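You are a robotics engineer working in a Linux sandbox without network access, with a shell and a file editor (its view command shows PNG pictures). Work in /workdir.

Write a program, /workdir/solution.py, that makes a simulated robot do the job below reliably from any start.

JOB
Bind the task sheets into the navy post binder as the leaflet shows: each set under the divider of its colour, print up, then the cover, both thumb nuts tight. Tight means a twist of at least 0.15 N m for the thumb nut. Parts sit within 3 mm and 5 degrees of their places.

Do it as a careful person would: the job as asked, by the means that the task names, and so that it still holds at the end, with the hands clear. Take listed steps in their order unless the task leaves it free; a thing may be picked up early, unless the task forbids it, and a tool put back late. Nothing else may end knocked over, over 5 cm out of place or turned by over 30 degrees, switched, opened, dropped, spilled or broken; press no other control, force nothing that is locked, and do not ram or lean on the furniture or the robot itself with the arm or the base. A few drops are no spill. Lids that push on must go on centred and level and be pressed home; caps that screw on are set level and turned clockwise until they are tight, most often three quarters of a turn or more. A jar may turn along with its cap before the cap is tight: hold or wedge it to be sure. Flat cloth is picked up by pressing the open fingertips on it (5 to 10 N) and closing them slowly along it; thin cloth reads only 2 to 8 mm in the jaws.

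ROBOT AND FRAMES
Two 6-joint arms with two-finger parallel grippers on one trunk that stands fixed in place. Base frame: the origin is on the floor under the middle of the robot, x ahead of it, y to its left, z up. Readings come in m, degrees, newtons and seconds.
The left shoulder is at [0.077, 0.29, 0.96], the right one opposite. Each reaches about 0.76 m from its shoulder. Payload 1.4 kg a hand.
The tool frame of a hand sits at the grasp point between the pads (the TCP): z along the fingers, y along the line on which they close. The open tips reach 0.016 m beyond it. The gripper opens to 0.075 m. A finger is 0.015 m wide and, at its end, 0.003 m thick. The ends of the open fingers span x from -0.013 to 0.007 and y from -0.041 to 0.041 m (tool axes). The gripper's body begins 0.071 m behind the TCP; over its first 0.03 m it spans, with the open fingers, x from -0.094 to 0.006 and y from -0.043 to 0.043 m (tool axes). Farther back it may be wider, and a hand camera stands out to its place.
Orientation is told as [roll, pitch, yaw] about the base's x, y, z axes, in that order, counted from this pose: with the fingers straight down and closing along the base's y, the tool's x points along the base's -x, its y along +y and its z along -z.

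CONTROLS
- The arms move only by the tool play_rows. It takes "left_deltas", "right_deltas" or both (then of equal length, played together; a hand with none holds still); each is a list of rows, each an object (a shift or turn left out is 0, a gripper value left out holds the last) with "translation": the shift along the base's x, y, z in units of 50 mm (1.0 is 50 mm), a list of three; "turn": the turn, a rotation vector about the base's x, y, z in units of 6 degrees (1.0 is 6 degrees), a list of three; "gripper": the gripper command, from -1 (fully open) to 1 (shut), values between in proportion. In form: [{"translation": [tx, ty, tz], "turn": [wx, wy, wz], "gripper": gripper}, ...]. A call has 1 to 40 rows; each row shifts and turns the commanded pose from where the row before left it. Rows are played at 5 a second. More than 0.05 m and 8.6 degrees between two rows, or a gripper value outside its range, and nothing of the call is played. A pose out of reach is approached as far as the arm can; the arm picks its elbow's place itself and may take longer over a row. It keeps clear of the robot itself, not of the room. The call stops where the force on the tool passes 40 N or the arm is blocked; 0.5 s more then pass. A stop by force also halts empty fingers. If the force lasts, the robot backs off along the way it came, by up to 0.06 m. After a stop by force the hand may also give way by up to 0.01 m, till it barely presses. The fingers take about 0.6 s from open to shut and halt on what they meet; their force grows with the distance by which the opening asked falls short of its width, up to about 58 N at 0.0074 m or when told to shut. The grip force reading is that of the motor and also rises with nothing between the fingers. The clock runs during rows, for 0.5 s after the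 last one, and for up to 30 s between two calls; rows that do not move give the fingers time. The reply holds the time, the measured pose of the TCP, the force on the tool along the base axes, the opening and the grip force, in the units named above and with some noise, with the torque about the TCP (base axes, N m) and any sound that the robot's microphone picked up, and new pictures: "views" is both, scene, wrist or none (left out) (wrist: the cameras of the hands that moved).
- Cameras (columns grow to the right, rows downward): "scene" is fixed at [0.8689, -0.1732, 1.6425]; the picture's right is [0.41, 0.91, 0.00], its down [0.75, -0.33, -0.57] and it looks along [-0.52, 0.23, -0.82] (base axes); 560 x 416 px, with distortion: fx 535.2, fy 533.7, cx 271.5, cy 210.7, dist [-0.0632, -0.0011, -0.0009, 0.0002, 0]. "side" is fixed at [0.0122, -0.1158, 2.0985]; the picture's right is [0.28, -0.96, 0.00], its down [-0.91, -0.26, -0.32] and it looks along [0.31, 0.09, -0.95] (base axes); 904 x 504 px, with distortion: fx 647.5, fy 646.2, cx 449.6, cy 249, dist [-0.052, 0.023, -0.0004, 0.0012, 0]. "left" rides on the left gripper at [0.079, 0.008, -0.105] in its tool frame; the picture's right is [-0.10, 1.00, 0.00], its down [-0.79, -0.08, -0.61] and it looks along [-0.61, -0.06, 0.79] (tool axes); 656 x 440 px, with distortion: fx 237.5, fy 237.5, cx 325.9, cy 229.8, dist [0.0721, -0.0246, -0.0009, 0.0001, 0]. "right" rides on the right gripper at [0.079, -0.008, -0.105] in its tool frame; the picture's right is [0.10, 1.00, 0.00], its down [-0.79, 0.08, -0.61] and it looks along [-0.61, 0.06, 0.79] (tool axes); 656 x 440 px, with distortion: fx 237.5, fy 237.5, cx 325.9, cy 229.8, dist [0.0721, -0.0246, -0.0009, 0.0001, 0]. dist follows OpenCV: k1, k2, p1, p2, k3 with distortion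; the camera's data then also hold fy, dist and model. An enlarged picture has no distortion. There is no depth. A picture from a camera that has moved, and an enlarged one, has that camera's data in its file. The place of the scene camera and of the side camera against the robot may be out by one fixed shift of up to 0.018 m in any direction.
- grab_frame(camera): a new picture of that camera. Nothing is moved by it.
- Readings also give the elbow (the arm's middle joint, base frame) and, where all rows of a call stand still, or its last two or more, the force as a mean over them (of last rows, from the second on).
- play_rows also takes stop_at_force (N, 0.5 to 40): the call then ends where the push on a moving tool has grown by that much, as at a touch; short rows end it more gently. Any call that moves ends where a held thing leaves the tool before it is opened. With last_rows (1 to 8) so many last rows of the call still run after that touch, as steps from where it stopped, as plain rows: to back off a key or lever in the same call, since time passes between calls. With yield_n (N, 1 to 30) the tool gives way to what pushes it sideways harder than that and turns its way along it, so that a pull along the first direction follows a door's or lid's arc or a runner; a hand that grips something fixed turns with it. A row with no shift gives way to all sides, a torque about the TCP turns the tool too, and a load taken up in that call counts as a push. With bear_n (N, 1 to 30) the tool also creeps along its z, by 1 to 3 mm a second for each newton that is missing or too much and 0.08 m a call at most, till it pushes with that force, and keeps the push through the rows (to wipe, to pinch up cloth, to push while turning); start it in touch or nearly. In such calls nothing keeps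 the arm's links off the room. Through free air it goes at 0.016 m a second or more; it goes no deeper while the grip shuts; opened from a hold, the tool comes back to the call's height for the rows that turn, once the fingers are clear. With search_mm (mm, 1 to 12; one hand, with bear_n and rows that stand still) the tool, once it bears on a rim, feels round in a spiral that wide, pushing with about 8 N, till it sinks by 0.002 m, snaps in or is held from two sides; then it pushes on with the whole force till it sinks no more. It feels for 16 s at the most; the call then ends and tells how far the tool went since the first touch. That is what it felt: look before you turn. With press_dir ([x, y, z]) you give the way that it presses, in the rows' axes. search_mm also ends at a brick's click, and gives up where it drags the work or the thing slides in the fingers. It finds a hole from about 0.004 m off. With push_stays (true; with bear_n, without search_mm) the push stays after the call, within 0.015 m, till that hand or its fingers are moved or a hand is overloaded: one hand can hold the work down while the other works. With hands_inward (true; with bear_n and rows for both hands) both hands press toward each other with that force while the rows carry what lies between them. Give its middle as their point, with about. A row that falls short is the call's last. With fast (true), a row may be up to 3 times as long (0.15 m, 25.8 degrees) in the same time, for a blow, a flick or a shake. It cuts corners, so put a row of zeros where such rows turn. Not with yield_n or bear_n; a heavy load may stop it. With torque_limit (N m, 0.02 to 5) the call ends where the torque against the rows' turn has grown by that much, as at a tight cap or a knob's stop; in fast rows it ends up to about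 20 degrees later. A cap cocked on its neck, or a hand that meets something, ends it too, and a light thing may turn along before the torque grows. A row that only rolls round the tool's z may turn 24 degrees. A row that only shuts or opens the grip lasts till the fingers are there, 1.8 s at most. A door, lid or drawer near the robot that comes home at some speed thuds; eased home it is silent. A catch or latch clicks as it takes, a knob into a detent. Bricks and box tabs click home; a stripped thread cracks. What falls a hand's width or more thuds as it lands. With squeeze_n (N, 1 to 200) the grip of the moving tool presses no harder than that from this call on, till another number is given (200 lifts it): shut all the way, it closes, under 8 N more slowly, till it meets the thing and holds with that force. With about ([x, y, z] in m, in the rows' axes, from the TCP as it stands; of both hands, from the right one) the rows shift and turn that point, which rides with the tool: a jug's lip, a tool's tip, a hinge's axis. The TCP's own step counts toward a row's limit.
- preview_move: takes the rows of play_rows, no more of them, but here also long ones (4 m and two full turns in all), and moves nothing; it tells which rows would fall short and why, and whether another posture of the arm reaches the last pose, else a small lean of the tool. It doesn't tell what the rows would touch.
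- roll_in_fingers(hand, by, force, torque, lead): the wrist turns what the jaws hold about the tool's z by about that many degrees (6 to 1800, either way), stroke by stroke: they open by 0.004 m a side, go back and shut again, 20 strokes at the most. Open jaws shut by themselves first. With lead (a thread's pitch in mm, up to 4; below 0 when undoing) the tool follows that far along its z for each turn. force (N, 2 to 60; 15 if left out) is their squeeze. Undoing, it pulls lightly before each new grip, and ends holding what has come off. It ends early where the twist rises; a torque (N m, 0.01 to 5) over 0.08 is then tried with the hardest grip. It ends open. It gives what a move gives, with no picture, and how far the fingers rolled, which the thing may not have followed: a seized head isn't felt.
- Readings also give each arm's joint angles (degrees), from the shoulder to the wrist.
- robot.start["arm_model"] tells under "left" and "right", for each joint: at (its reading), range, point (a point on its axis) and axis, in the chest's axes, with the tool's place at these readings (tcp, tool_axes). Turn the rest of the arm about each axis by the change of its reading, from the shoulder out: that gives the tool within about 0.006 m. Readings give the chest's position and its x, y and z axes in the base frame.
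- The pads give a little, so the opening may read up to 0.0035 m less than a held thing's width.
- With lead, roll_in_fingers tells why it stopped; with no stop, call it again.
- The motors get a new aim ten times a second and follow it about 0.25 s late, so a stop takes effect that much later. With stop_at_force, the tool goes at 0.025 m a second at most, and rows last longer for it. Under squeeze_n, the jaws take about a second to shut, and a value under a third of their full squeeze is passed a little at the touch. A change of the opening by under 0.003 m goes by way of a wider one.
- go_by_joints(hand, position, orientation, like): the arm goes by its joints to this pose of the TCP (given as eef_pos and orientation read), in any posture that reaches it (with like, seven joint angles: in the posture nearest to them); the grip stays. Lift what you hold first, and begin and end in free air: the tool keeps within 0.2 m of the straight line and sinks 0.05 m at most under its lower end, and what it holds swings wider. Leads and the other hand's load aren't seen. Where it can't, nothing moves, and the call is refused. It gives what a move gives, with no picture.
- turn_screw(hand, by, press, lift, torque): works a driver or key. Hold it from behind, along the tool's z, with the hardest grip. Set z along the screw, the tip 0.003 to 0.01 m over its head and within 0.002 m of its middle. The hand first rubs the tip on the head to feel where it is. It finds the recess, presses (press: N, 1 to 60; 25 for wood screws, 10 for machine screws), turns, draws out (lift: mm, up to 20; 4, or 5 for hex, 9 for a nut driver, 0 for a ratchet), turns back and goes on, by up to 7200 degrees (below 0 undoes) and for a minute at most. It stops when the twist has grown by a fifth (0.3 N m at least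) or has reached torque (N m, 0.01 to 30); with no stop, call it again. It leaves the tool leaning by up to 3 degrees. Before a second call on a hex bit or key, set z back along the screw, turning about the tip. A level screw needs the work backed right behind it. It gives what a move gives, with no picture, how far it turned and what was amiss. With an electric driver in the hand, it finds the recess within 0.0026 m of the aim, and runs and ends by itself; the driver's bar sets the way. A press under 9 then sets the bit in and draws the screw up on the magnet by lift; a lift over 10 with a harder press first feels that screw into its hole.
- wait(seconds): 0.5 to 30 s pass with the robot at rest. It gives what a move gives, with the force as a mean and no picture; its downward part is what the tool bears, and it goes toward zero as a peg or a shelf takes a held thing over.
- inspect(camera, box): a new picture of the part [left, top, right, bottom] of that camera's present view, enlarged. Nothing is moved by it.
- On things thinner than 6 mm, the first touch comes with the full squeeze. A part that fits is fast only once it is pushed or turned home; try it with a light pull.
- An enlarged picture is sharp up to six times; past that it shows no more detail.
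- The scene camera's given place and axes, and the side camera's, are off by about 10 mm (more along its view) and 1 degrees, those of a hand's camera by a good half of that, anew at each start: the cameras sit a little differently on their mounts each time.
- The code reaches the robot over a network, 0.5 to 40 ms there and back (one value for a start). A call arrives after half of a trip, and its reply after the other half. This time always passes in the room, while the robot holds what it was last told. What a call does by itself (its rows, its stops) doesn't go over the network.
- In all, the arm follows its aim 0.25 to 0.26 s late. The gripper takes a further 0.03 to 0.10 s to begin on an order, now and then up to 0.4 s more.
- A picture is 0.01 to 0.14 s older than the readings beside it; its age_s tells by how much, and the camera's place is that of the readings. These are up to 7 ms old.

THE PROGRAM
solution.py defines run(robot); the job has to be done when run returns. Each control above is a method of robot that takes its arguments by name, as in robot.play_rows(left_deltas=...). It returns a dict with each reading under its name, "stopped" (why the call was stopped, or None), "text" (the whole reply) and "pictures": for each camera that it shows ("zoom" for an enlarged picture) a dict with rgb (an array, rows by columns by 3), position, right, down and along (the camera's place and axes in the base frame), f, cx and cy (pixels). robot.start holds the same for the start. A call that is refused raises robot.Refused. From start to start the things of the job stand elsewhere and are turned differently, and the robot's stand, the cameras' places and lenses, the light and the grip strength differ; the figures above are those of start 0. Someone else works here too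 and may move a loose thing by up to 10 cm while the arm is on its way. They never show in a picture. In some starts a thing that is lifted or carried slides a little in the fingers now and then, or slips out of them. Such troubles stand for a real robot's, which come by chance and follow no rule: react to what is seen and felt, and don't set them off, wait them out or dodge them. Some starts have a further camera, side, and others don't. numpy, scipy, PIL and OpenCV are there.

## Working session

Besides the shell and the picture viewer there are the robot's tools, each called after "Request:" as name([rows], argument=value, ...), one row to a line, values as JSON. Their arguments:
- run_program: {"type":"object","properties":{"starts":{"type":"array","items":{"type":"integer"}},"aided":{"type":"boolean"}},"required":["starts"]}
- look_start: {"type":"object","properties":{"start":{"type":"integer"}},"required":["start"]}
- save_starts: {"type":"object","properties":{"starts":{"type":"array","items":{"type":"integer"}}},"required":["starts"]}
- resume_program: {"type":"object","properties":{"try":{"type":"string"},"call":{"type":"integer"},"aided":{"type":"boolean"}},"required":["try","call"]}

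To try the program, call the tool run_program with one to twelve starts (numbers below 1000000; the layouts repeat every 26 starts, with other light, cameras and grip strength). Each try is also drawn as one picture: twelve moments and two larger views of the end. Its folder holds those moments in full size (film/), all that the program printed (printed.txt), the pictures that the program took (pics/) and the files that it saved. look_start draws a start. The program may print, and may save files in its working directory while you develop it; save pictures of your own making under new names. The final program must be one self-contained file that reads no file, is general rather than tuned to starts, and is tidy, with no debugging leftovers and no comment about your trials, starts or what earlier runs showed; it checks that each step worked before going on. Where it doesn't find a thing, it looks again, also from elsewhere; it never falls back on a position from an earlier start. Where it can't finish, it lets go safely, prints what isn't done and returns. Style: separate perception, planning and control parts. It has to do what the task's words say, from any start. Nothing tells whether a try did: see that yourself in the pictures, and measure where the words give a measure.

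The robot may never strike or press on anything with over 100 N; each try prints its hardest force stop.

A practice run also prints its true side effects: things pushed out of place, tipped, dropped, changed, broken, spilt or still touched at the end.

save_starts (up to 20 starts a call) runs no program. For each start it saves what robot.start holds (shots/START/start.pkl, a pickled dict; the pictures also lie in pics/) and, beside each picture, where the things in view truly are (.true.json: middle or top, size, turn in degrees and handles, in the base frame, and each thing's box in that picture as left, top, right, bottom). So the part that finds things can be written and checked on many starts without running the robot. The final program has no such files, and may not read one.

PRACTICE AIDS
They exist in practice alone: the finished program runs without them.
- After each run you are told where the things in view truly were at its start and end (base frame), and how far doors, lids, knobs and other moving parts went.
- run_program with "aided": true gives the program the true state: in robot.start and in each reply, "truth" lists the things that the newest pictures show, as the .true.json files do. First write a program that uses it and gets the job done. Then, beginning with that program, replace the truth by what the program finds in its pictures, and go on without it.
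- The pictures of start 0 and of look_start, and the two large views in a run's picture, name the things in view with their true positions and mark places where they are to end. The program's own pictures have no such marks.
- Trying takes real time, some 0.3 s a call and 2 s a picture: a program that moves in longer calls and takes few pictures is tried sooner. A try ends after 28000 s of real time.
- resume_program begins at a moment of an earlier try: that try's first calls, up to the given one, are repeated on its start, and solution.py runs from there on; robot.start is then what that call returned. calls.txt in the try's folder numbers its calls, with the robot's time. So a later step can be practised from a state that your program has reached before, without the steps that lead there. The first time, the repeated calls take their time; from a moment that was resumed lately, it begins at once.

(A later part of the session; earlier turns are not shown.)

```bash
cd /workdir; cat dev/src/20_est.py dev/src/30_vision.py
```

```text
# =============================================================================================
# Estimation
# =============================================================================================

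ON_DESK = spread((0.0, 0.0, 0.2 * MM), (0.1 * DEG, 0.1 * DEG, 0.0))
MOUNT_ERROR = spread((3.7 * MM, 3.7 * MM, 7 * MM), 0.4 * DEG)
JOINT_OFFSET = np.array([1.3, 1.0, 1.2, 2.2, 2.2, 2.2]) * DEG
JOINT_PLAY = np.array([0.2, 0.2, 0.25, 0.4, 0.4, 0.4]) * DEG


def lying(shift_sigma, yaw_sigma):
    """Standard deviations of the pose of a thing that lies on the desk."""
    return ON_DESK + spread((shift_sigma, shift_sigma, 0), (0, 0, yaw_sigma))


class Belief:
    """Where the hands, their cameras and the things truly are: one Kalman filter.

    Each arm has fixed joint offsets and a play that changes as it moves. Cameras and things are
    frames that hang on a hand, on another thing or on the base, each with six unknowns.
    """

    def __init__(self, start):
        self.arms = {hand: Arm(start, hand) for hand in HANDS}
        self.joints, self.sag, self.opening, self.blocks, self.frames = {}, {}, {}, {}, {}
        self.state, self.covariance = np.zeros(0), np.zeros((0, 0))
        for hand in HANDS:
            self._reset(f"{hand} offset", JOINT_OFFSET)
            self._reset(f"{hand} play", JOINT_PLAY)
            seen = start["pictures"][hand]
            axes = Rotation.from_matrix(np.c_[seen["right"], seen["down"], seen["along"]]).as_matrix()
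            mount = inverse(read_pose(start, hand)) @ frame(axes, seen["position"])
            self.place(f"{hand} camera", mount, MOUNT_ERROR, hand)
        self.take_readings(start)

    def _reset(self, name, sigmas):
        if name not in self.blocks:
            self.blocks[name] = slice(len(self.state), len(self.state) + 6)
            self.state, self.covariance = np.pad(self.state, (0, 6)), np.pad(self.covariance, (0, 6))
        block = self.blocks[name]
        self.state[block] = self.covariance[block, :] = self.covariance[:, block] = 0
        self.loosen(name, sigmas)

    def loosen(self, name, sigmas):
        block = self.blocks[name]
        self.covariance[block, block] += np.diag(np.square(sigmas))

    def place(self, name, pose, sigmas, parent=None):
        """Start a frame afresh, at a pose relative to its parent."""
        self._reset(name, sigmas)
        self.frames[name] = parent, pose

    def hang(self, name, parent, sigmas):
        """Make a frame ride on another parent from now on, where it stands."""
        self.place(name, self.pose(name, parent), sigmas, parent)

    def take_readings(self, reply):
        for hand, arm in self.arms.items():
            self.opening[hand] = reply[f"{hand}_opening"]
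            joints = arm.solve(read_pose(reply, hand), read_joints(reply, hand))
            joints = read_joints(reply, hand) if joints is None else joints
            travel = np.abs(joints - self.joints.get(hand, joints + np.pi)).max()
            if travel < 0.08 * DEG:
                continue
            self.joints[hand], self.sag[hand] = joints, arm.sag(joints)
            kept = np.exp(-0.02 - travel / (25 * DEG))
            block = self.blocks[f"{hand} play"]
            self.state[block] *= kept
            self.covariance[block, :] *= kept
            self.covariance[:, block] *= kept
            self.loosen(f"{hand} play", JOINT_PLAY * np.sqrt(1 - kept ** 2))

    def true_joints(self, hand, state=None):
        state = self.state if state is None else state
        return (self.joints[hand] + self.sag[hand]
                + state[self.blocks[f"{hand} offset"]] + state[self.blocks[f"{hand} play"]])

    def motor_joints(self, hand, true_joints):
        """What the motors have to read for the joints to truly stand so."""
        error = self.state[self.blocks[f"{hand} offset"]] + self.state[self.blocks[f"{hand} play"]]
        return true_joints - error - self.arms[hand].sag(true_joints - error)

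    def pose(self, name, within=None, state=None):
        """The pose of a hand's tool, a camera or a thing, in the base frame or within another."""
        state = self.state if state is None else state
        if name in self.arms:
            pose = self.arms[name].forward(self.true_joints(name, state))
        else:
            parent, pose = self.frames[name]
            pose = pose @ to_pose(state[self.blocks[name]])
            if parent:
                pose = self.pose(parent, None, state) @ pose
        return inverse(self.pose(within, None, state)) @ pose if within else pose

    def _lineage(self, name):
        if name in self.arms:
            return {f"{name} offset", f"{name} play"}
        return {name} | self._lineage(self.frames[name][0]) if name else set()

    def _jacobian(self, name, within, state):
        back = inverse(self.pose(name, within, state))
        jacobian = np.zeros((6, len(state)))
        for block in self._lineage(name) ^ self._lineage(within):
            for i in range(self.blocks[block].start, self.blocks[block].stop):
                nudged = state.copy()
                nudged[i] += 1e-5
                change = back @ self.pose(name, within, nudged)
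                jacobian[:, i] = np.r_[change[:3, 3], change[2, 1], change[0, 2], change[1, 0]] / 1e-5
        return jacobian

    def doubt(self, name, within=None):
        """Covariance of pose(name, within), in the axes of the named frame."""
        jacobian = self._jacobian(name, within, self.state)
        return jacobian @ self.covariance @ jacobian.T

    def observe(self, name, within, pose, information):
        """Take in a measured relative pose, with its information matrix."""
        floor = np.diag(spread(0.1 * MM, 0.04 * DEG) ** 2)
        information = information @ np.linalg.inv(np.eye(6) + floor @ information)
        values, vectors = np.linalg.eigh((information + information.T) / 2)
        root = np.sqrt(np.maximum(values, 0))[:, None] * vectors.T
        state = self.state
        for _ in range(3):
            jacobian = root @ self._jacobian(name, within, state)
            miss = root @ to_step(inverse(self.pose(name, within, state)) @ pose) + jacobian @ (state - self.state)
            gain = self.covariance @ jacobian.T @ np.linalg.inv(jacobian @ self.covariance @ jacobian.T + np.eye(6))
            state = self.state + gain @ miss
        self.state = state
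        self.covariance -= gain @ jacobian @ self.covariance
        self.covariance = (self.covariance + self.covariance.T) / 2


class Scene:
    """The belief, the state of the job and the solids that follow from both."""

    def __init__(self, start):
        self.belief = Belief(start)
        self.filed = list(SHEETS)            # sheets in the sorter
        self.bound = 0                       # sheets in the binder
        self.nuts = []                       # names of the nuts found
        self.held = dict.fromkeys(HANDS)     # name of what each hand carries
        self.front, self.back = 0.2, 0.5     # x of the desk's near edge and of the things at its rear

    def pose(self, name, within=None):
        return self.belief.pose(name, within)

    def knows(self, name):
        return name in self.belief.frames

    def boxes(self, name):
        """The boxes that make up a thing, in its own frame."""
        if name == "sorter":
            return [SORTER_BASE, SORTER_WALLS]
        if name == "binder":
            post = (np.array([-POST_RADIUS, -POST_RADIUS, 0]), np.array([POST_RADIUS, POST_RADIUS, POST_TOP]))
            return [(PLATE[0], np.r_[PLATE[1][:2], stack_top(self.bound)])] + [post + at for at in POSTS]
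        if name in self.nuts:
            return [NUT_BOX]
        return next(sheet for sheet in SHEETS if sheet.name == name).boxes

    def solids(self, without=()):
        """Poses and boxes of the furniture and of the things that no hand carries."""
        room = {"desk": (np.array([0.1, -1, 0]), np.array([1.5, 1.5, DESK_Z])), "beam": BEAM,
                "rear": (np.array([self.back, -1, 0]), np.array([1.5, 1.5, REAR_TOP]))}
        if not self.knows("sorter"):
            room["unseen"] = (np.array([0.25, -0.4, 0]), np.array([1.5, 0.3, 0.93]))
        names = ["sorter", "binder"] + [sheet.name for sheet in self.filed] + self.nuts
        names = [name for name in names if self.knows(name) and name not in (*without, *self.held.values())]
        return ([(np.eye(4), box) for name, box in room.items() if name not in without]
                + [(self.pose(name), box) for name in names for box in self.boxes(name)])

    def load(self, hand):
        """Balls that cover what a hand carries, in its tool's frame."""
        name = self.held[hand]
        if name is None:
            return None
        if name in self.nuts:
            return np.array([np.r_[self.pose(name, hand)[:3, 3], NUT_RADIUS]])
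        return sheet_balls(self.boxes(name)[0], self.pose(name, hand))

    def balls(self, hand, camera=True, load=True):
        belief = self.belief
        return arm_balls(belief.arms[hand], belief.true_joints(hand), belief.opening[hand],
                         self.load(hand) if load else None, camera)


# =============================================================================================
# Perception
# =============================================================================================

# Tints as (log red/green, log blue/green) against the desk's wood, with their tolerance.
TINTS = {
    "wood": (0.0, 0.0, 0.11),
    "grey": (-0.08, 0.33, 0.13),
    "navy": (-0.38, 0.80, 0.25),
    "blue": (-0.60, 0.60, 0.25),
    "pale blue": (-0.20, 0.48, 0.17),
    "pink": (0.62, 0.52, 0.25),
    "pale pink": (0.20, 0.42, 0.17),
    "yellow": (0.12, -0.75, 0.35),
    "pale yellow": (-0.03, -0.10, 0.17),
}


class Picture:
    """A hand camera's picture. Points are given in the camera's frame."""

    def __init__(self, data, wood=(0.0, 0.0)):
        self.focal = np.array([data["f"], data.get("fy", data["f"])])
        self.centre = np.array([data["cx"], data["cy"]])
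        self.distortion = np.array(data.get("dist", np.zeros(5)), float)
        self.size = np.array(data["rgb"].shape[1::-1])
        self.rgb = data["rgb"].astype(np.float32)
        self.wood = np.array(wood, np.float32)

    def project(self, points):
        flat = points[..., :2] / np.maximum(points[..., 2:], 1e-3)
        if self.distortion.any():
            k1, k2, p1, p2, _ = self.distortion
            x, y = flat[..., 0], flat[..., 1]
            r2 = np.minimum(x * x + y * y, 3.2)
            scale = 1 + k1 * r2 + k2 * r2 * r2
            flat = np.stack([x * scale + 2 * p1 * x * y + p2 * (r2 + 2 * x * x),
                             y * scale + p1 * (r2 + 2 * y * y) + 2 * p2 * x * y], -1)
        return flat * self.focal + self.centre

    def contains(self, pixels, border=3):
        return ((pixels >= border) & (pixels <= self.size - 1 - border)).all(-1)

    def colours(self, pixels):
        flat = pixels.reshape(-1, 2).astype(np.float32)
        padded = np.pad(flat, ((0, -len(flat) % 1024), (0, 0))).reshape(-1, 1024, 2)
        values = cv2.remap(self.rgb, padded, None, cv2.INTER_LINEAR, borderMode=cv2.BORDER_REPLICATE)
        return values.reshape(-1, 3)[:len(flat)].reshape(pixels.shape[:-1] + (3,))

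    def tint(self, colours):
        logs = np.log(colours + 6)
        return logs[..., ::2] - logs[..., 1:2] - self.wood

    def likeness(self, colours, tint):
        """From 0 to 1: how well colours match a tint (two numbers and a tolerance)."""
        tint = np.asarray(tint, np.float32)
        return np.exp(-0.5 * np.square(self.tint(colours) - tint[..., :2]).sum(-1) / tint[..., 2] ** 2)


class Edges:
    """Points on a thing's visible edges, with what is needed to find them in a picture."""

    def __init__(self):
        self.runs = []

    def add(self, points, tangents, outward, colour=None, weight=1.0):
        """One edge. With a colour, that colour is expected inside of it and not outside."""
        count = len(points)
        tint = TINTS[colour] if colour else (0, 0, 1e3)
        self.runs.append([points] + [np.broadcast_to(v, (count, 3)) for v in (tangents, outward, tint)]
                         + [np.full(count, weight), np.full(count, len(self.runs))])
        return self

    def add_line(self, start, end, outward, colour=None, weight=1.0, spacing=2.5 * MM):
        count = int(np.linalg.norm(end - start) / spacing)
        if count >= 2:
            self.add(start + np.outer((np.arange(count) + 0.5) / count, end - start), unit(end - start),
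                     outward, colour, weight)

    def add_box(self, box, eye, colour, pose=np.eye(4), creases=0.5):
        low, high = box
        local_eye = move(inverse(pose), eye)
        for axis in range(3):
            a, b = (axis + 1) % 3, (axis + 2) % 3
            for side_a, side_b in itertools.product((0, 1), repeat=2):
                start = low.copy()
                start[a], start[b] = box[side_a][a], box[side_b][b]
                end = start.copy()
                end[axis] = high[axis]
                normals = np.eye(3)[[a, b]] * np.array([[2 * side_a - 1], [2 * side_b - 1]])
                facing = normals @ (local_eye - start) > 0
                outward = pose[:3, :3] @ normals.sum(0)
                if facing.sum() == 1:
                    self.add_line(move(pose, start), move(pose, end), outward, colour)
                elif facing.all() and creases:
                    self.add_line(move(pose, start), move(pose, end), outward, None, creases)
        return self

    def add_circle(self, centre, radius, colour=None, hole=False, weight=1.0, count=32, keep=None):
        angles = np.arange(count) * 2 * np.pi / count
        radial = np.c_[np.cos(angles), np.sin(angles), np.zeros(count)]
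        radial = radial if keep is None else radial[keep(radial)]
        return self.add(centre + radius * radial, np.cross([0, 0, 1], radial), -radial if hole else radial,
                        colour, weight)

    def add_cylinder(self, axis, radius, foot, top, eye, weight=1.0, count=8):
        """The two flanks of an upright cylinder and the near half of its foot."""
        near = unit((eye - axis) * [1, 1, 0])
        angle = np.arccos(min(1.0, radius / np.linalg.norm((eye - axis)[:2])))
        for side in (-angle, angle):
            outward = move(turn(0, 0, side), near)
            heights = np.outer(foot + (top - foot) * (np.arange(count) + 0.5) / count, [0, 0, 1])
            self.add(axis + radius * outward + heights, np.array([0.0, 0.0, 1.0]), outward, None, weight)
        return self.add_circle(axis + [0, 0, foot], radius, weight=weight, count=3 * count,
                               keep=lambda radial: radial @ near > np.cos(angle) + 0.2)

    def arrays(self):
        return [np.concatenate(column) for column in zip(*self.runs)]


@dataclass
class Screen:
    """What may hide things from a camera, in the camera's frame."""
    boxes: list      # (pose, (low, high))
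    centres: np.ndarray
    radii: np.ndarray

    def hides(self, points, own_boxes=()):
        hidden = np.zeros(len(points), bool)
        for pose, (low, high) in list(self.boxes) + list(own_boxes):
            back = inverse(pose)
            eye = back[:3, 3]
            way = move(back, points) - eye
            way = np.where(np.abs(way) < 1e-9, 1e-9, way)
            first, last = (low - eye) / way, (high - eye) / way
            enter, leave = np.minimum(first, last).max(1), np.maximum(first, last).min(1)
            hidden |= (enter < leave) & (enter < 1) & (leave > 0)
        if len(self.radii):
            ranges = np.linalg.norm(points, axis=1)
            along = np.clip((points / ranges[:, None]) @ self.centres.T, 0, ranges[:, None])
            hidden |= (np.square(self.centres).sum(1) - along ** 2 < self.radii ** 2).any(1)
        return hidden


class Probe:
    """The colours across each visible edge point of a thing at a guessed pose, in one picture."""

    def __init__(self, picture, shape, pose, screen, reach):
        edges, boxes = shape(inverse(pose)[:3, 3])
        points, tangents, outward, tints, weights, runs = edges.arrays()
        seen = move(pose, points)
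        across = unit(np.cross(seen, tangents @ pose[:3, :3].T))
        across *= np.sign((across * (outward @ pose[:3, :3].T)).sum(1))[:, None]
        pixels = picture.project(seen)
        keep = (seen[:, 2] > 0.02) & picture.contains(pixels, 5)
        beside = seen + 0.4 * MM * across - 0.6 * MM * unit(seen)
        keep[keep] = ~screen.hides(beside[keep], [(pose @ at, box) for at, box in boxes])
        points, pixels, self.runs = points[keep], pixels[keep], runs[keep]
        self.points, self.pixels, self.weights = points, pixels, weights[keep]
        self.count = len(points)
        if not self.count:
            return
        along = unit(picture.project(move(pose, points + 1e-4 * tangents[keep])) - pixels)
        normals = along[:, ::-1] * [1, -1]
        normals *= np.sign((normals * (picture.project((seen + 1e-4 * across)[keep]) - pixels)).sum(1))[:, None]
        self.normals = normals
        self.jacobian = np.stack([((picture.project(move(pose @ to_pose(step), points)) - pixels) * normals).sum(1)
                                  for step in 1e-5 * np.eye(6)], 1) / 1e-5
        self.reach = reach
        offsets = np.arange(-reach - 3, reach + 4)
        line = pixels[:, None] + offsets[:, None] * normals[:, None]
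        colours = np.mean([picture.colours(line + s * along[:, None]) for s in (-1.2, 0, 1.2)], 0)
        slope = gaussian_filter1d(colours, 0.9, axis=1, order=1)
        self.slope = np.linalg.norm(slope, axis=2)[:, 3:-3]
        contrast = np.linalg.norm(slope / (gaussian_filter1d(colours, 2.0, axis=1) + 25), axis=2)[:, 3:-3]
        like = picture.likeness(gaussian_filter1d(colours, 0.7, axis=1), tints[keep][:, None])
        fitting = np.where(tints[keep][:, 2:] > 1, 0.6,
                           0.2 + 0.4 * like[:, 1:-5] + 0.4 * np.clip(2 * (like[:, 1:-5] - like[:, 5:-1]), -0.4, 1))
        peak = self.slope >= np.maximum(np.roll(self.slope, 1, 1), np.roll(self.slope, -1, 1))
        peak &= picture.contains(line[:, 3:-3], 1)
        peak[:, [0, -1]] = False
        self.peaks = peak * fitting * contrast ** 2 / (contrast ** 2 + 0.06 ** 2)

    def nearest(self, expected, window):
        """For each point the best edge near the expected offset: its offset and its strength."""
        offsets = np.arange(-self.reach, self.reach + 1)
        best = (self.peaks * np.exp(-0.5 * ((offsets - expected[:, None]) / window) ** 2)).argmax(1)
        best, rows = np.clip(best, 1, 2 * self.reach - 1), np.arange(self.count)
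        before, at, after = (self.slope[rows, best + i] for i in (-1, 0, 1))
        fraction = np.clip(0.5 * (after - before) / np.maximum(2 * at - before - after, 1e-6), -0.5, 0.5)
        return offsets[best] + fraction, self.peaks[rows, best]


@dataclass
class Fit:
    pose: np.ndarray
    information: np.ndarray
    share: float     # of the edge points in view that lie on an edge in the picture
    count: int


def search_edges(probes, covariance, rng):
    """The pose step that puts the most edge points on edges: an annealed random search."""
    root = np.linalg.cholesky(covariance + 1e-14 * np.eye(6))
    chosen = [rng.permutation(probe.count)[:500 // len(probes)] for probe in probes]
    slopes = np.vstack([probe.jacobian[rows] for probe, rows in zip(probes, chosen)]) @ root
    peaks = np.vstack([probe.peaks[rows] * probe.weights[rows, None] for probe, rows in zip(probes, chosen)])
    reach, rows = probes[0].reach, np.arange(len(peaks))
    typical = np.sqrt(np.square(slopes).sum(1).mean())
    swarm, blur = rng.normal(size=(2500, 6)), max(1.0, typical / 2.5)
    for _ in range(9):
        offsets = np.arange(-reach, reach + 1)
        bell = np.exp(-0.5 * ((offsets[:, None] - offsets) / blur) ** 2)
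        field = np.pad((peaks[:, :, None] * bell).max(1), ((0, 0), (1, 1)))
        at = np.clip(np.rint(swarm @ slopes.T).astype(int) + reach + 1, 0, 2 * reach + 2)
        score = field[rows, at].mean(1) - 0.0015 * np.square(swarm).sum(1)
        elite = swarm[np.argsort(-score)[:60]]
        pairs = rng.integers(0, len(elite), (3, 900))
        swarm = np.vstack([elite, elite[pairs[0] // 2] + 0.55 * (elite[pairs[1]] - elite[pairs[2]])])
        blur = max(0.9, blur * 0.75)
    return root @ elite[0]


def fit_shape(pictures, shape, guess, covariance, screen):
    """The pose of a shape in a camera's frame, from pictures taken at one place."""
    rng = np.random.default_rng(0)
    pose, prior = guess, np.linalg.inv(covariance + 1e-14 * np.eye(6))

    def probe_all(reach):
        return [p for p in (Probe(picture, shape, pose, screen, reach) for picture in pictures) if p.count >= 6]

    for scale in (1.0, 0.15):
        probes = probe_all(4)
        if not probes:
            return Fit(guess, np.zeros((6, 6)), 0.0, 0)
        widest = max(np.sqrt(np.percentile(((p.jacobian @ covariance) * p.jacobian).sum(1), 85)) for p in probes)
        if scale * widest > 0.7:
            probes = probe_all(int(np.clip(2.5 * scale * widest + 3, 5, 60)))
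            pose = pose @ to_pose(search_edges(probes, covariance * scale ** 2, rng))
    for window in (2.0, 1.2):
        probes = probe_all(6)
        if not probes:
            return Fit(guess, np.zeros((6, 6)), 0.0, 0)
        jacobian, step = np.vstack([p.jacobian for p in probes]), np.zeros(6)
        weights = np.concatenate([p.weights * np.minimum(1, 14 / np.bincount(p.runs)[p.runs]) for p in probes])
        for _ in range(5):
            found, strength = map(np.concatenate, zip(*(p.nearest(p.jacobian @ step, window) for p in probes)))
            miss = found - jacobian @ step
            trust = weights * np.minimum(1, strength / 0.3) / (1 + (miss / (0.5 * window)) ** 2) ** 2 / 0.45 ** 2
            information = jacobian.T @ (jacobian * trust[:, None])
            step = np.linalg.solve(information + prior,
                                   jacobian.T @ (trust * found) - prior @ to_step(inverse(guess) @ pose))
        pose = pose @ to_pose(step)
    hit = (np.abs(found - jacobian @ step) < 1.2) & (strength > 0.06)
    return Fit(pose, information, np.average(hit, weights=np.concatenate([p.weights for p in probes])), len(hit))


# Corners of a finger's outline, in the tool's frame with the gripper shut.
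FINGER = np.array([[4.6, 0, 16], [-8.5, 0, 16], [6.2, 1.9, 14.5], [6.9, 6.3, -13.3], [7.4, 23.7, -56.2],
                   [-45.1, 1.1, -31]]) * MM


def finger_shape(opening):
    def shape(_):
        edges = Edges()
        for side in (-1, 1):
            points = (FINGER + [0, opening / 2, 0]) * [1, side, 1]
            for a, b, outward, spacing in ((2, 3, (0, side, 0), 2), (3, 4, (0, side, 0), 2), (0, 2, (1, 0, 1), 0.8),
                                           (0, 1, (0, 0, 1), 1.5), (1, 5, (-1, 0, 0), 3)):
                edges.add_line(points[a], points[b], np.array(outward, float), spacing=spacing * MM)
        return edges, []
    return shape


def binder_shape(count):
    """The binder with so many sheets in it: the plate's outline and the tips of the posts."""
    def shape(eye):
        edges = Edges().add_box(PLATE, eye, "navy", creases=0)
        for post in POSTS:
            edges.add_cylinder(post, POST_RADIUS, THREAD_FOOT, POST_TOP - 2 * MM, eye, weight=2)
            edges.add_circle(post + [0, 0, POST_TOP], TIP_RADIUS, count=12)
        boxes = [(bound_pose(i), box) for i in range(count) for box in SHEETS[i].boxes]
        return edges, boxes
    return shape


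def sheet_shape(sheet):
    def shape(eye):
        edges = Edges()
        for box in sheet.boxes:
            edges.add_box(box, eye, sheet.colour)
        for post in POSTS:
            edges.add_circle(post + [0, 0, np.sign(eye[2]) * sheet.thickness / 2], HOLE_RADIUS, hole=True)
        return edges, [(np.eye(4), box) for box in sheet.boxes]
    return shape


def sorter_shape(sheets):
    def shape(eye):
        edges = Edges().add_box(SORTER_BASE, eye, "grey", creases=0)
        boxes = [(sheet.in_sorter, box) for sheet in sheets for box in sheet.boxes]
        for sheet in sheets:
            for box in sheet.boxes:
                edges.add_box(box, eye, sheet.colour, sheet.in_sorter)
        return edges, boxes + [(np.eye(4), SORTER_WALLS), (np.eye(4), SORTER_BASE)]
    return shape
```

```bash
cd /workdir; cat dev/src/45_eyes.py dev/src/50_plan.py dev/src/55_task.py
```

```text
class Eyes:
    """Takes the hand cameras' pictures and brings what they show into the belief."""

    def __init__(self, robot, scene):
        self.robot, self.scene, self.belief = robot, scene, scene.belief
        self.wood = dict.fromkeys(HANDS, (0.08, -0.33))

    def look(self, hand, *details):
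        """A picture, followed by an enlargement for each set of points in the base frame that is in view."""
        reply = self.robot.grab_frame(camera=hand)
        if f"{hand}_eef_pos" in reply:
            self.belief.take_readings(reply)
        wide = Picture(reply["pictures"][hand], self.wood[hand])
        pictures = [wide]
        for points in details:
            seen = move(inverse(self.scene.pose(f"{hand} camera")), points)
            pixels = wide.project(seen)
            middle, half = (pixels.max(0) + pixels.min(0)) / 2, (pixels.max(0) - pixels.min(0)) / 2
            half = wide.size / 2 * np.clip((2 * half / wide.size).max(), 1 / 6, 0.8)
            if seen[:, 2].min() > 0.02 and wide.contains(middle, 0):
                middle = np.clip(middle, half, wide.size - half)
                box = np.rint(np.r_[middle - half, middle + half]).astype(int).tolist()
                pictures.append(Picture(self.robot.inspect(camera=hand, box=box)["pictures"]["zoom"], self.wood[hand]))
        return pictures

    def screen(self, hand, without=()):
        back = inverse(self.scene.pose(f"{hand} camera"))
        solids = self.scene.solids(without=("desk", "rear", "unseen", *without))
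        solids += [(self.scene.pose(name), box) for name in self.scene.held.values()
                   if name and name not in without for box in self.scene.boxes(name)]
        centres, radii = map(np.concatenate, zip(*(self.scene.balls(h, camera=h != hand, load=False) for h in HANDS)))
        return Screen([(back @ pose, box) for pose, box in solids], move(back, centres), radii + 2 * MM)

    def measure(self, hand, name, shape, pictures, without=(), share=0.6, count=40):
        """Fit a thing where it is expected, and tell if it is there."""
        camera = f"{hand} camera"
        guess, doubt = self.scene.pose(name, camera), 2 * self.belief.doubt(name, camera)
        screen = Screen([], np.zeros((0, 3)), np.zeros(0)) if name == hand else self.screen(hand, (name, *without))
        fit = fit_shape(pictures[:1], shape, guess, doubt, screen)
        if len(pictures) > 1:
            if fit.share >= share and fit.count >= count:
                guess, doubt = fit.pose, np.linalg.inv(np.linalg.inv(doubt) + fit.information / 16)
            fit = fit_shape(pictures, shape, guess, doubt, screen)
        seen = fit.share >= share and fit.count >= count
        if seen:
            self.belief.observe(name, camera, fit.pose, fit.information)
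        return seen

    def fingers(self, hand):
        """Learn from the open fingers how the camera sits on its hand."""
        tips = move(self.scene.pose(hand), grid([-0.025, 0.015], [-0.055, 0.055], [-0.015, 0.025]))
        return self.measure(hand, hand, finger_shape(self.belief.opening[hand]), self.look(hand, tips), share=0.75)

    def sorter(self, hand, pictures):
        sheets = self.scene.filed
        return self.measure(hand, "sorter", sorter_shape(sheets), pictures, [s.name for s in sheets], 0.55, 100)

    def binder(self, hand, pictures):
        return self.measure(hand, "binder", binder_shape(self.scene.bound), pictures, count=80)

    def sheet(self, hand, sheet, pictures, without=()):
        return self.measure(hand, sheet.name, sheet_shape(sheet), pictures, without, count=80)

    def round_posts(self, back=0.0):
        """The region to enlarge for the posts' tips and the holes of a sheet that is held so far back."""
        return move(self.scene.pose("binder"), grid([-0.022, 0.02 + back], [-0.052, 0.052], [0.02, 0.045 + back / 2]))


# =============================================================================================
# Planning
# =============================================================================================

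JOINT_MARGIN = np.array([4, 4, 14, 4, 12, 4]) * DEG
TRANSIT_CLEARANCE = 20 * MM
ARM_GAP = 15 * MM       # the arms keep this much farther from each other than from things


def upright(x, y, z, yaw=0.0, tilt=0.0, lean=0.0):
    """A tool pose with the fingers down, tilted away from its camera's side, leant to the left, then turned."""
    return shift(x, y, z) @ turn(0, 0, yaw) @ turn(lean, 0, 0) @ FINGERS_DOWN @ turn(0, -tilt, 0)


class Room:
    """The free room of one arm, as the scene stands now. Joint angles are true ones."""

    def __init__(self, scene, hand, without=(), opening=None, load=None, extra=(), alone=False):
        self.arm = scene.belief.arms[hand]
        self.here = scene.belief.true_joints(hand)
        self.error = self.here - scene.belief.joints[hand]
        self.opening = scene.belief.opening[hand] if opening is None else opening
        self.load = scene.load(hand) if load is None else load
        self.solids = scene.solids(without) + list(extra)
        self.other = None if alone else scene.balls(OTHER[hand])
        self.margin = JOINT_MARGIN

    def slack(self, joints):
        return self.arm.slack(joints - self.error, self.margin)

    def clearance(self, joints):
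        centres, radii = arm_balls(self.arm, joints, self.opening, self.load)
        gap = np.min([(box_distance(centres, pose, box) - radii).min(-1) for pose, box in self.solids], 0)
        if self.other is not None:
            gap = np.minimum(gap, ball_gap(centres, radii, *self.other) - ARM_GAP)
        if self.load is not None:
            apart = np.linalg.norm(centres[..., -len(self.load):, None, :] - centres[..., None, :6, :], axis=-1)
            gap = np.minimum(gap, (apart - radii[:6]).min((-1, -2)))
        return gap

    def reach(self, pose, near=None, clearance=None):
        """Joint angles for a tool pose, or None if it is out of reach or has less than that clearance."""
        joints = self.arm.solve(pose, near)
        if joints is None or self.slack(joints) < 0 or (clearance is not None and self.clearance(joints) < clearance):
            return None
        return joints

    def line(self, poses, near=None, clearance=None):
        """Joint angles along straight ways through poses, or None."""
        path = [self.reach(poses[0], near)]
        for start, end in zip(poses, poses[1:]):
            step = to_step(inverse(start) @ end)
            count = int(max(np.linalg.norm(step[:3]) / 0.012, np.linalg.norm(step[3:]) / (5 * DEG))) + 1
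            for i in range(1, count + 1):
                if path[-1] is not None:
                    path.append(self.reach(between(start, end, i / count), path[-1]))
        if path[-1] is None or (clearance is not None and self.clearance(np.array(path)).min() < clearance):
            return None

    def route(self, goal):
        """A way through free air to the goal's joint angles: straight if it can be, else by random trees."""
        ends = np.array([self.here, goal])
        at_ends, slack = self.clearance(ends) - 2 * MM, min(0.0, self.slack(ends).min() - 1e-3)

        def free(a, b):
            steps = np.linspace(a, b, int(np.abs(b - a).max() / (2 * DEG)) + 2)
            for part in (steps[::-4], steps):
                eased = (at_ends + 0.06 * np.linalg.norm(part[:, None] - ends, axis=2)).min(1)
                if (self.clearance(part) < np.minimum(TRANSIT_CLEARANCE, eased)).any():
                    return False
            return self.slack(b) >= slack

        if free(*ends):
            return ends
        rng = np.random.default_rng(0)
        trees = [[(ends[0], None)], [(ends[1], None)]]
        for attempt in range(1500):
            aim = ends[0] + rng.random() * (ends[1] - ends[0]) + rng.normal(size=6) * rng.uniform(8, 35) * DEG
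            own, other = trees[attempt % 2], trees[1 - attempt % 2]
            parent = min(own, key=lambda node: np.linalg.norm(node[0] - aim))
            step = aim - parent[0]
            joints = parent[0] + step * min(1.0, 25 * DEG / np.linalg.norm(step))
            if not free(parent[0], joints):
                continue
            own.append((joints, parent))
            partner = min(other, key=lambda node: np.linalg.norm(node[0] - joints))
            if free(joints, partner[0]):
                path = branch(own[-1])[::-1] + branch(partner)
                return shortened(path if attempt % 2 == 0 else path[::-1], free)
        raise Trouble("no free way for the arm")


def ball_gap(centres, radii, other_centres, other_radii):
    squares = (np.square(centres).sum(-1)[..., None] + np.square(other_centres).sum(-1)
               - 2 * centres @ other_centres.T)
    return (np.sqrt(np.maximum(squares, 0)) - radii[:, None] - other_radii).min((-1, -2))


def branch(node):
    return [node[0]] + (branch(node[1]) if node[1] else [])


def shortened(path, free):
    for _ in range(2):
        points = [a + (b - a) * share for a, b in zip(path, path[1:]) for share in (0, 0.5)] + [path[-1]]
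        path, at = [points[0]], 0
        while at < len(points) - 1:
            at = next((i for i in range(len(points) - 1, at + 1, -1) if free(points[at], points[i])), at + 1)
            path.append(points[at])


def viewpoints(scene, hand, point, distance=0.27, yaws=(0, -25, 25, -50, 50, -75, 75), tilts=(0, 12, 24, 36)):
    """Joint angles, the likeliest first, at which a hand's camera has a point in view above the fingers."""
    room = Room(scene, hand)
    in_tool = move(scene.pose(f"{hand} camera", hand), distance * unit(np.array([0.0, -0.32, 1.0])))
    for yaw, tilt in sorted(itertools.product(yaws, tilts), key=lambda pair: abs(pair[0] - yaws[0]) + 2 * pair[1]):
        joints = room.reach(upright(*point, yaw * DEG, tilt * DEG) @ shift(*-in_tool), clearance=TRANSIT_CLEARANCE)
        if joints is not None:
            yield joints


PLATE_MIDDLE = shift(*(PLATE[0] + PLATE[1]) / 2 * [1, 1, 0])
SHEET_OPENING = 0.016
SHEET_PITCH = 8 * DEG      # the fore edge rides higher than the holes, for the gripper's body to clear the desk


def sheet_grasp(sheet, tilt=30 * DEG, along=-0.04, depth=0.006):
    """The tool's pose in a sheet's frame: on the fore edge, pointing at the sheet's middle."""
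    square = frame(np.array([[0.0, 0.0, -1.0], [-1.0, 0.0, 0.0], [0.0, 1.0, 0.0]]))
    return shift(sheet.fore - depth, along, 0) @ square @ turn(0, -tilt, 0)


def over_posts(height, back=0.0):
    """A carried sheet's pose in the binder's frame, with its holes so high over the desk."""
    return shift(back, 0, height) @ turn(0, -SHEET_PITCH, 0)


def filing_ease(room, binder):
    """Below zero if the right arm cannot lay sheets into a binder that stands so."""
    ease, joints = np.inf, None
    for sheet, height, back in ((SHEETS[0], 0.028, 0), (SHEETS[-1], 0.028, 0.05), (SHEETS[0], 0.07, 0.04)):
        joints = room.arm.solve(binder @ over_posts(height, back) @ sheet_grasp(sheet), joints)
        if joints is None:
            return -1.0
        ease = min(ease, room.slack(joints) / (10 * DEG), (room.clearance(joints) - 0.008) / 0.025)
    return ease


def filing_room(scene):
    room = Room(scene, "right", without=("desk", "binder"), opening=0.01, alone=True)
    room.load = None
    return room


def plate_gap(scene, middles):
    """For poses of the plate's middle: its least distance from the things on the desk and from the desk's edge."""
    half = (PLATE[1] - PLATE[0]) / 2
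    rim = np.array([p for p in grid(np.linspace(-1, 1, 12), np.linspace(-1, 1, 15), [1.0]) if np.abs(p[:2]).max() == 1])
    points = np.array([move(pose, rim * half) for pose in middles])
    gaps = [box_distance(points, *solid).min(1) for solid in scene.solids(without=("desk", "binder"))]
    return np.min(gaps + [np.array([pose[0, 3] for pose in middles]) - scene.front - 0.08], 0)


def binder_way(scene):
    """Poses along which the binder's middle gets to a place that suits the right arm."""
    start, room = scene.pose("binder") @ PLATE_MIDDLE, filing_room(scene)
    middle = (scene.front + scene.back) / 2
    places = []
    for x, y, yaw in grid(middle + np.array([-0.04, -0.02, 0, 0.02]), np.arange(0.26, 0.47, 0.04),
                          np.arange(-120, -59, 15) * DEG):
        place = on_desk(x, y, yaw)
        ease = min(filing_ease(room, place @ inverse(PLATE_MIDDLE)), (plate_gap(scene, [place])[0] - 0.01) / 0.02, 1)
        places.append((ease - 0.1 * abs(wrap(yaw - yaw_of(start))) - abs(x - middle) - 0.5 * abs(y - 0.38), place))
    ease, goal = max(places, key=lambda pair: pair[0])
    ways = []
    for x, y, laps in grid(middle + np.array([-0.05, -0.025, 0]), np.arange(0.2, 0.47, 0.05), [0, 1]):
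        angle = wrap(yaw_of(goal) - yaw_of(start))
        angle -= laps * np.sign(angle) * 2 * np.pi
        for early, late in ((0, 1), (0.5, 0.5), (0, 0.5)):
            stops = np.array([[*start[:2, 3], 0], [x, y, early * angle], [x, y, late * angle], [*goal[:2, 3], angle]])
            steps = [a + (b - a) * share for a, b in zip(stops, stops[1:])
                     for share in np.linspace(0, 1, int(np.linalg.norm((b - a) * [1, 1, 0.12]) / 0.015) + 2)[1:]]
            way = [on_desk(sx, sy, yaw_of(start) + yaw) for sx, sy, yaw in steps]
            ways.append((len(way) + 400 * np.maximum(0, 0.012 - plate_gap(scene, way)).sum(), way))
    return min(ways, key=lambda pair: pair[0])[1]


POST_OPENING = 0.026


def post_stroke(scene, way):
    """The grasp of a post, in the binder's frame, that gets farthest along a way, and how many steps it gets."""
    room, binder = Room(scene, "left", without=("desk", "binder"), opening=POST_OPENING), scene.pose("binder")
    best = (0, 0, None)
    for post, yaw, tilt in itertools.product(POSTS, np.arange(-120, 121, 20) * DEG, np.array([0, 15, 30]) * DEG):
        height = min(stack_top(scene.bound) + 0.008 + 0.008 * np.sin(tilt), POST_TOP - 0.006)
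        pose = upright(*move(binder, post + [0, 0, height]), yaw, tilt) @ shift(0, 0, -TIP_Z)
        joints = room.reach(pose, clearance=0.008)
        if joints is None or room.reach(shift(0, 0, 0.07) @ pose, joints, 0.008) is None:
            continue
        grasp, path = inverse(binder) @ pose, []
        for middle in way:
            joints = room.reach(middle @ inverse(PLATE_MIDDLE) @ grasp, joints)
            if joints is None:
                break
            path.append(joints)
        if path:
            gaps = room.clearance(np.array(path))
            steps = int(np.argmax(np.r_[gaps < 0.008, True]))
            merit = steps - tilt / (10 * DEG) + min(1, room.slack(np.array(path)).min() / (10 * DEG))
            if steps and (best[2] is None or merit > best[0]):
                best = (merit, steps, grasp)
    return best[2], best[1]
```

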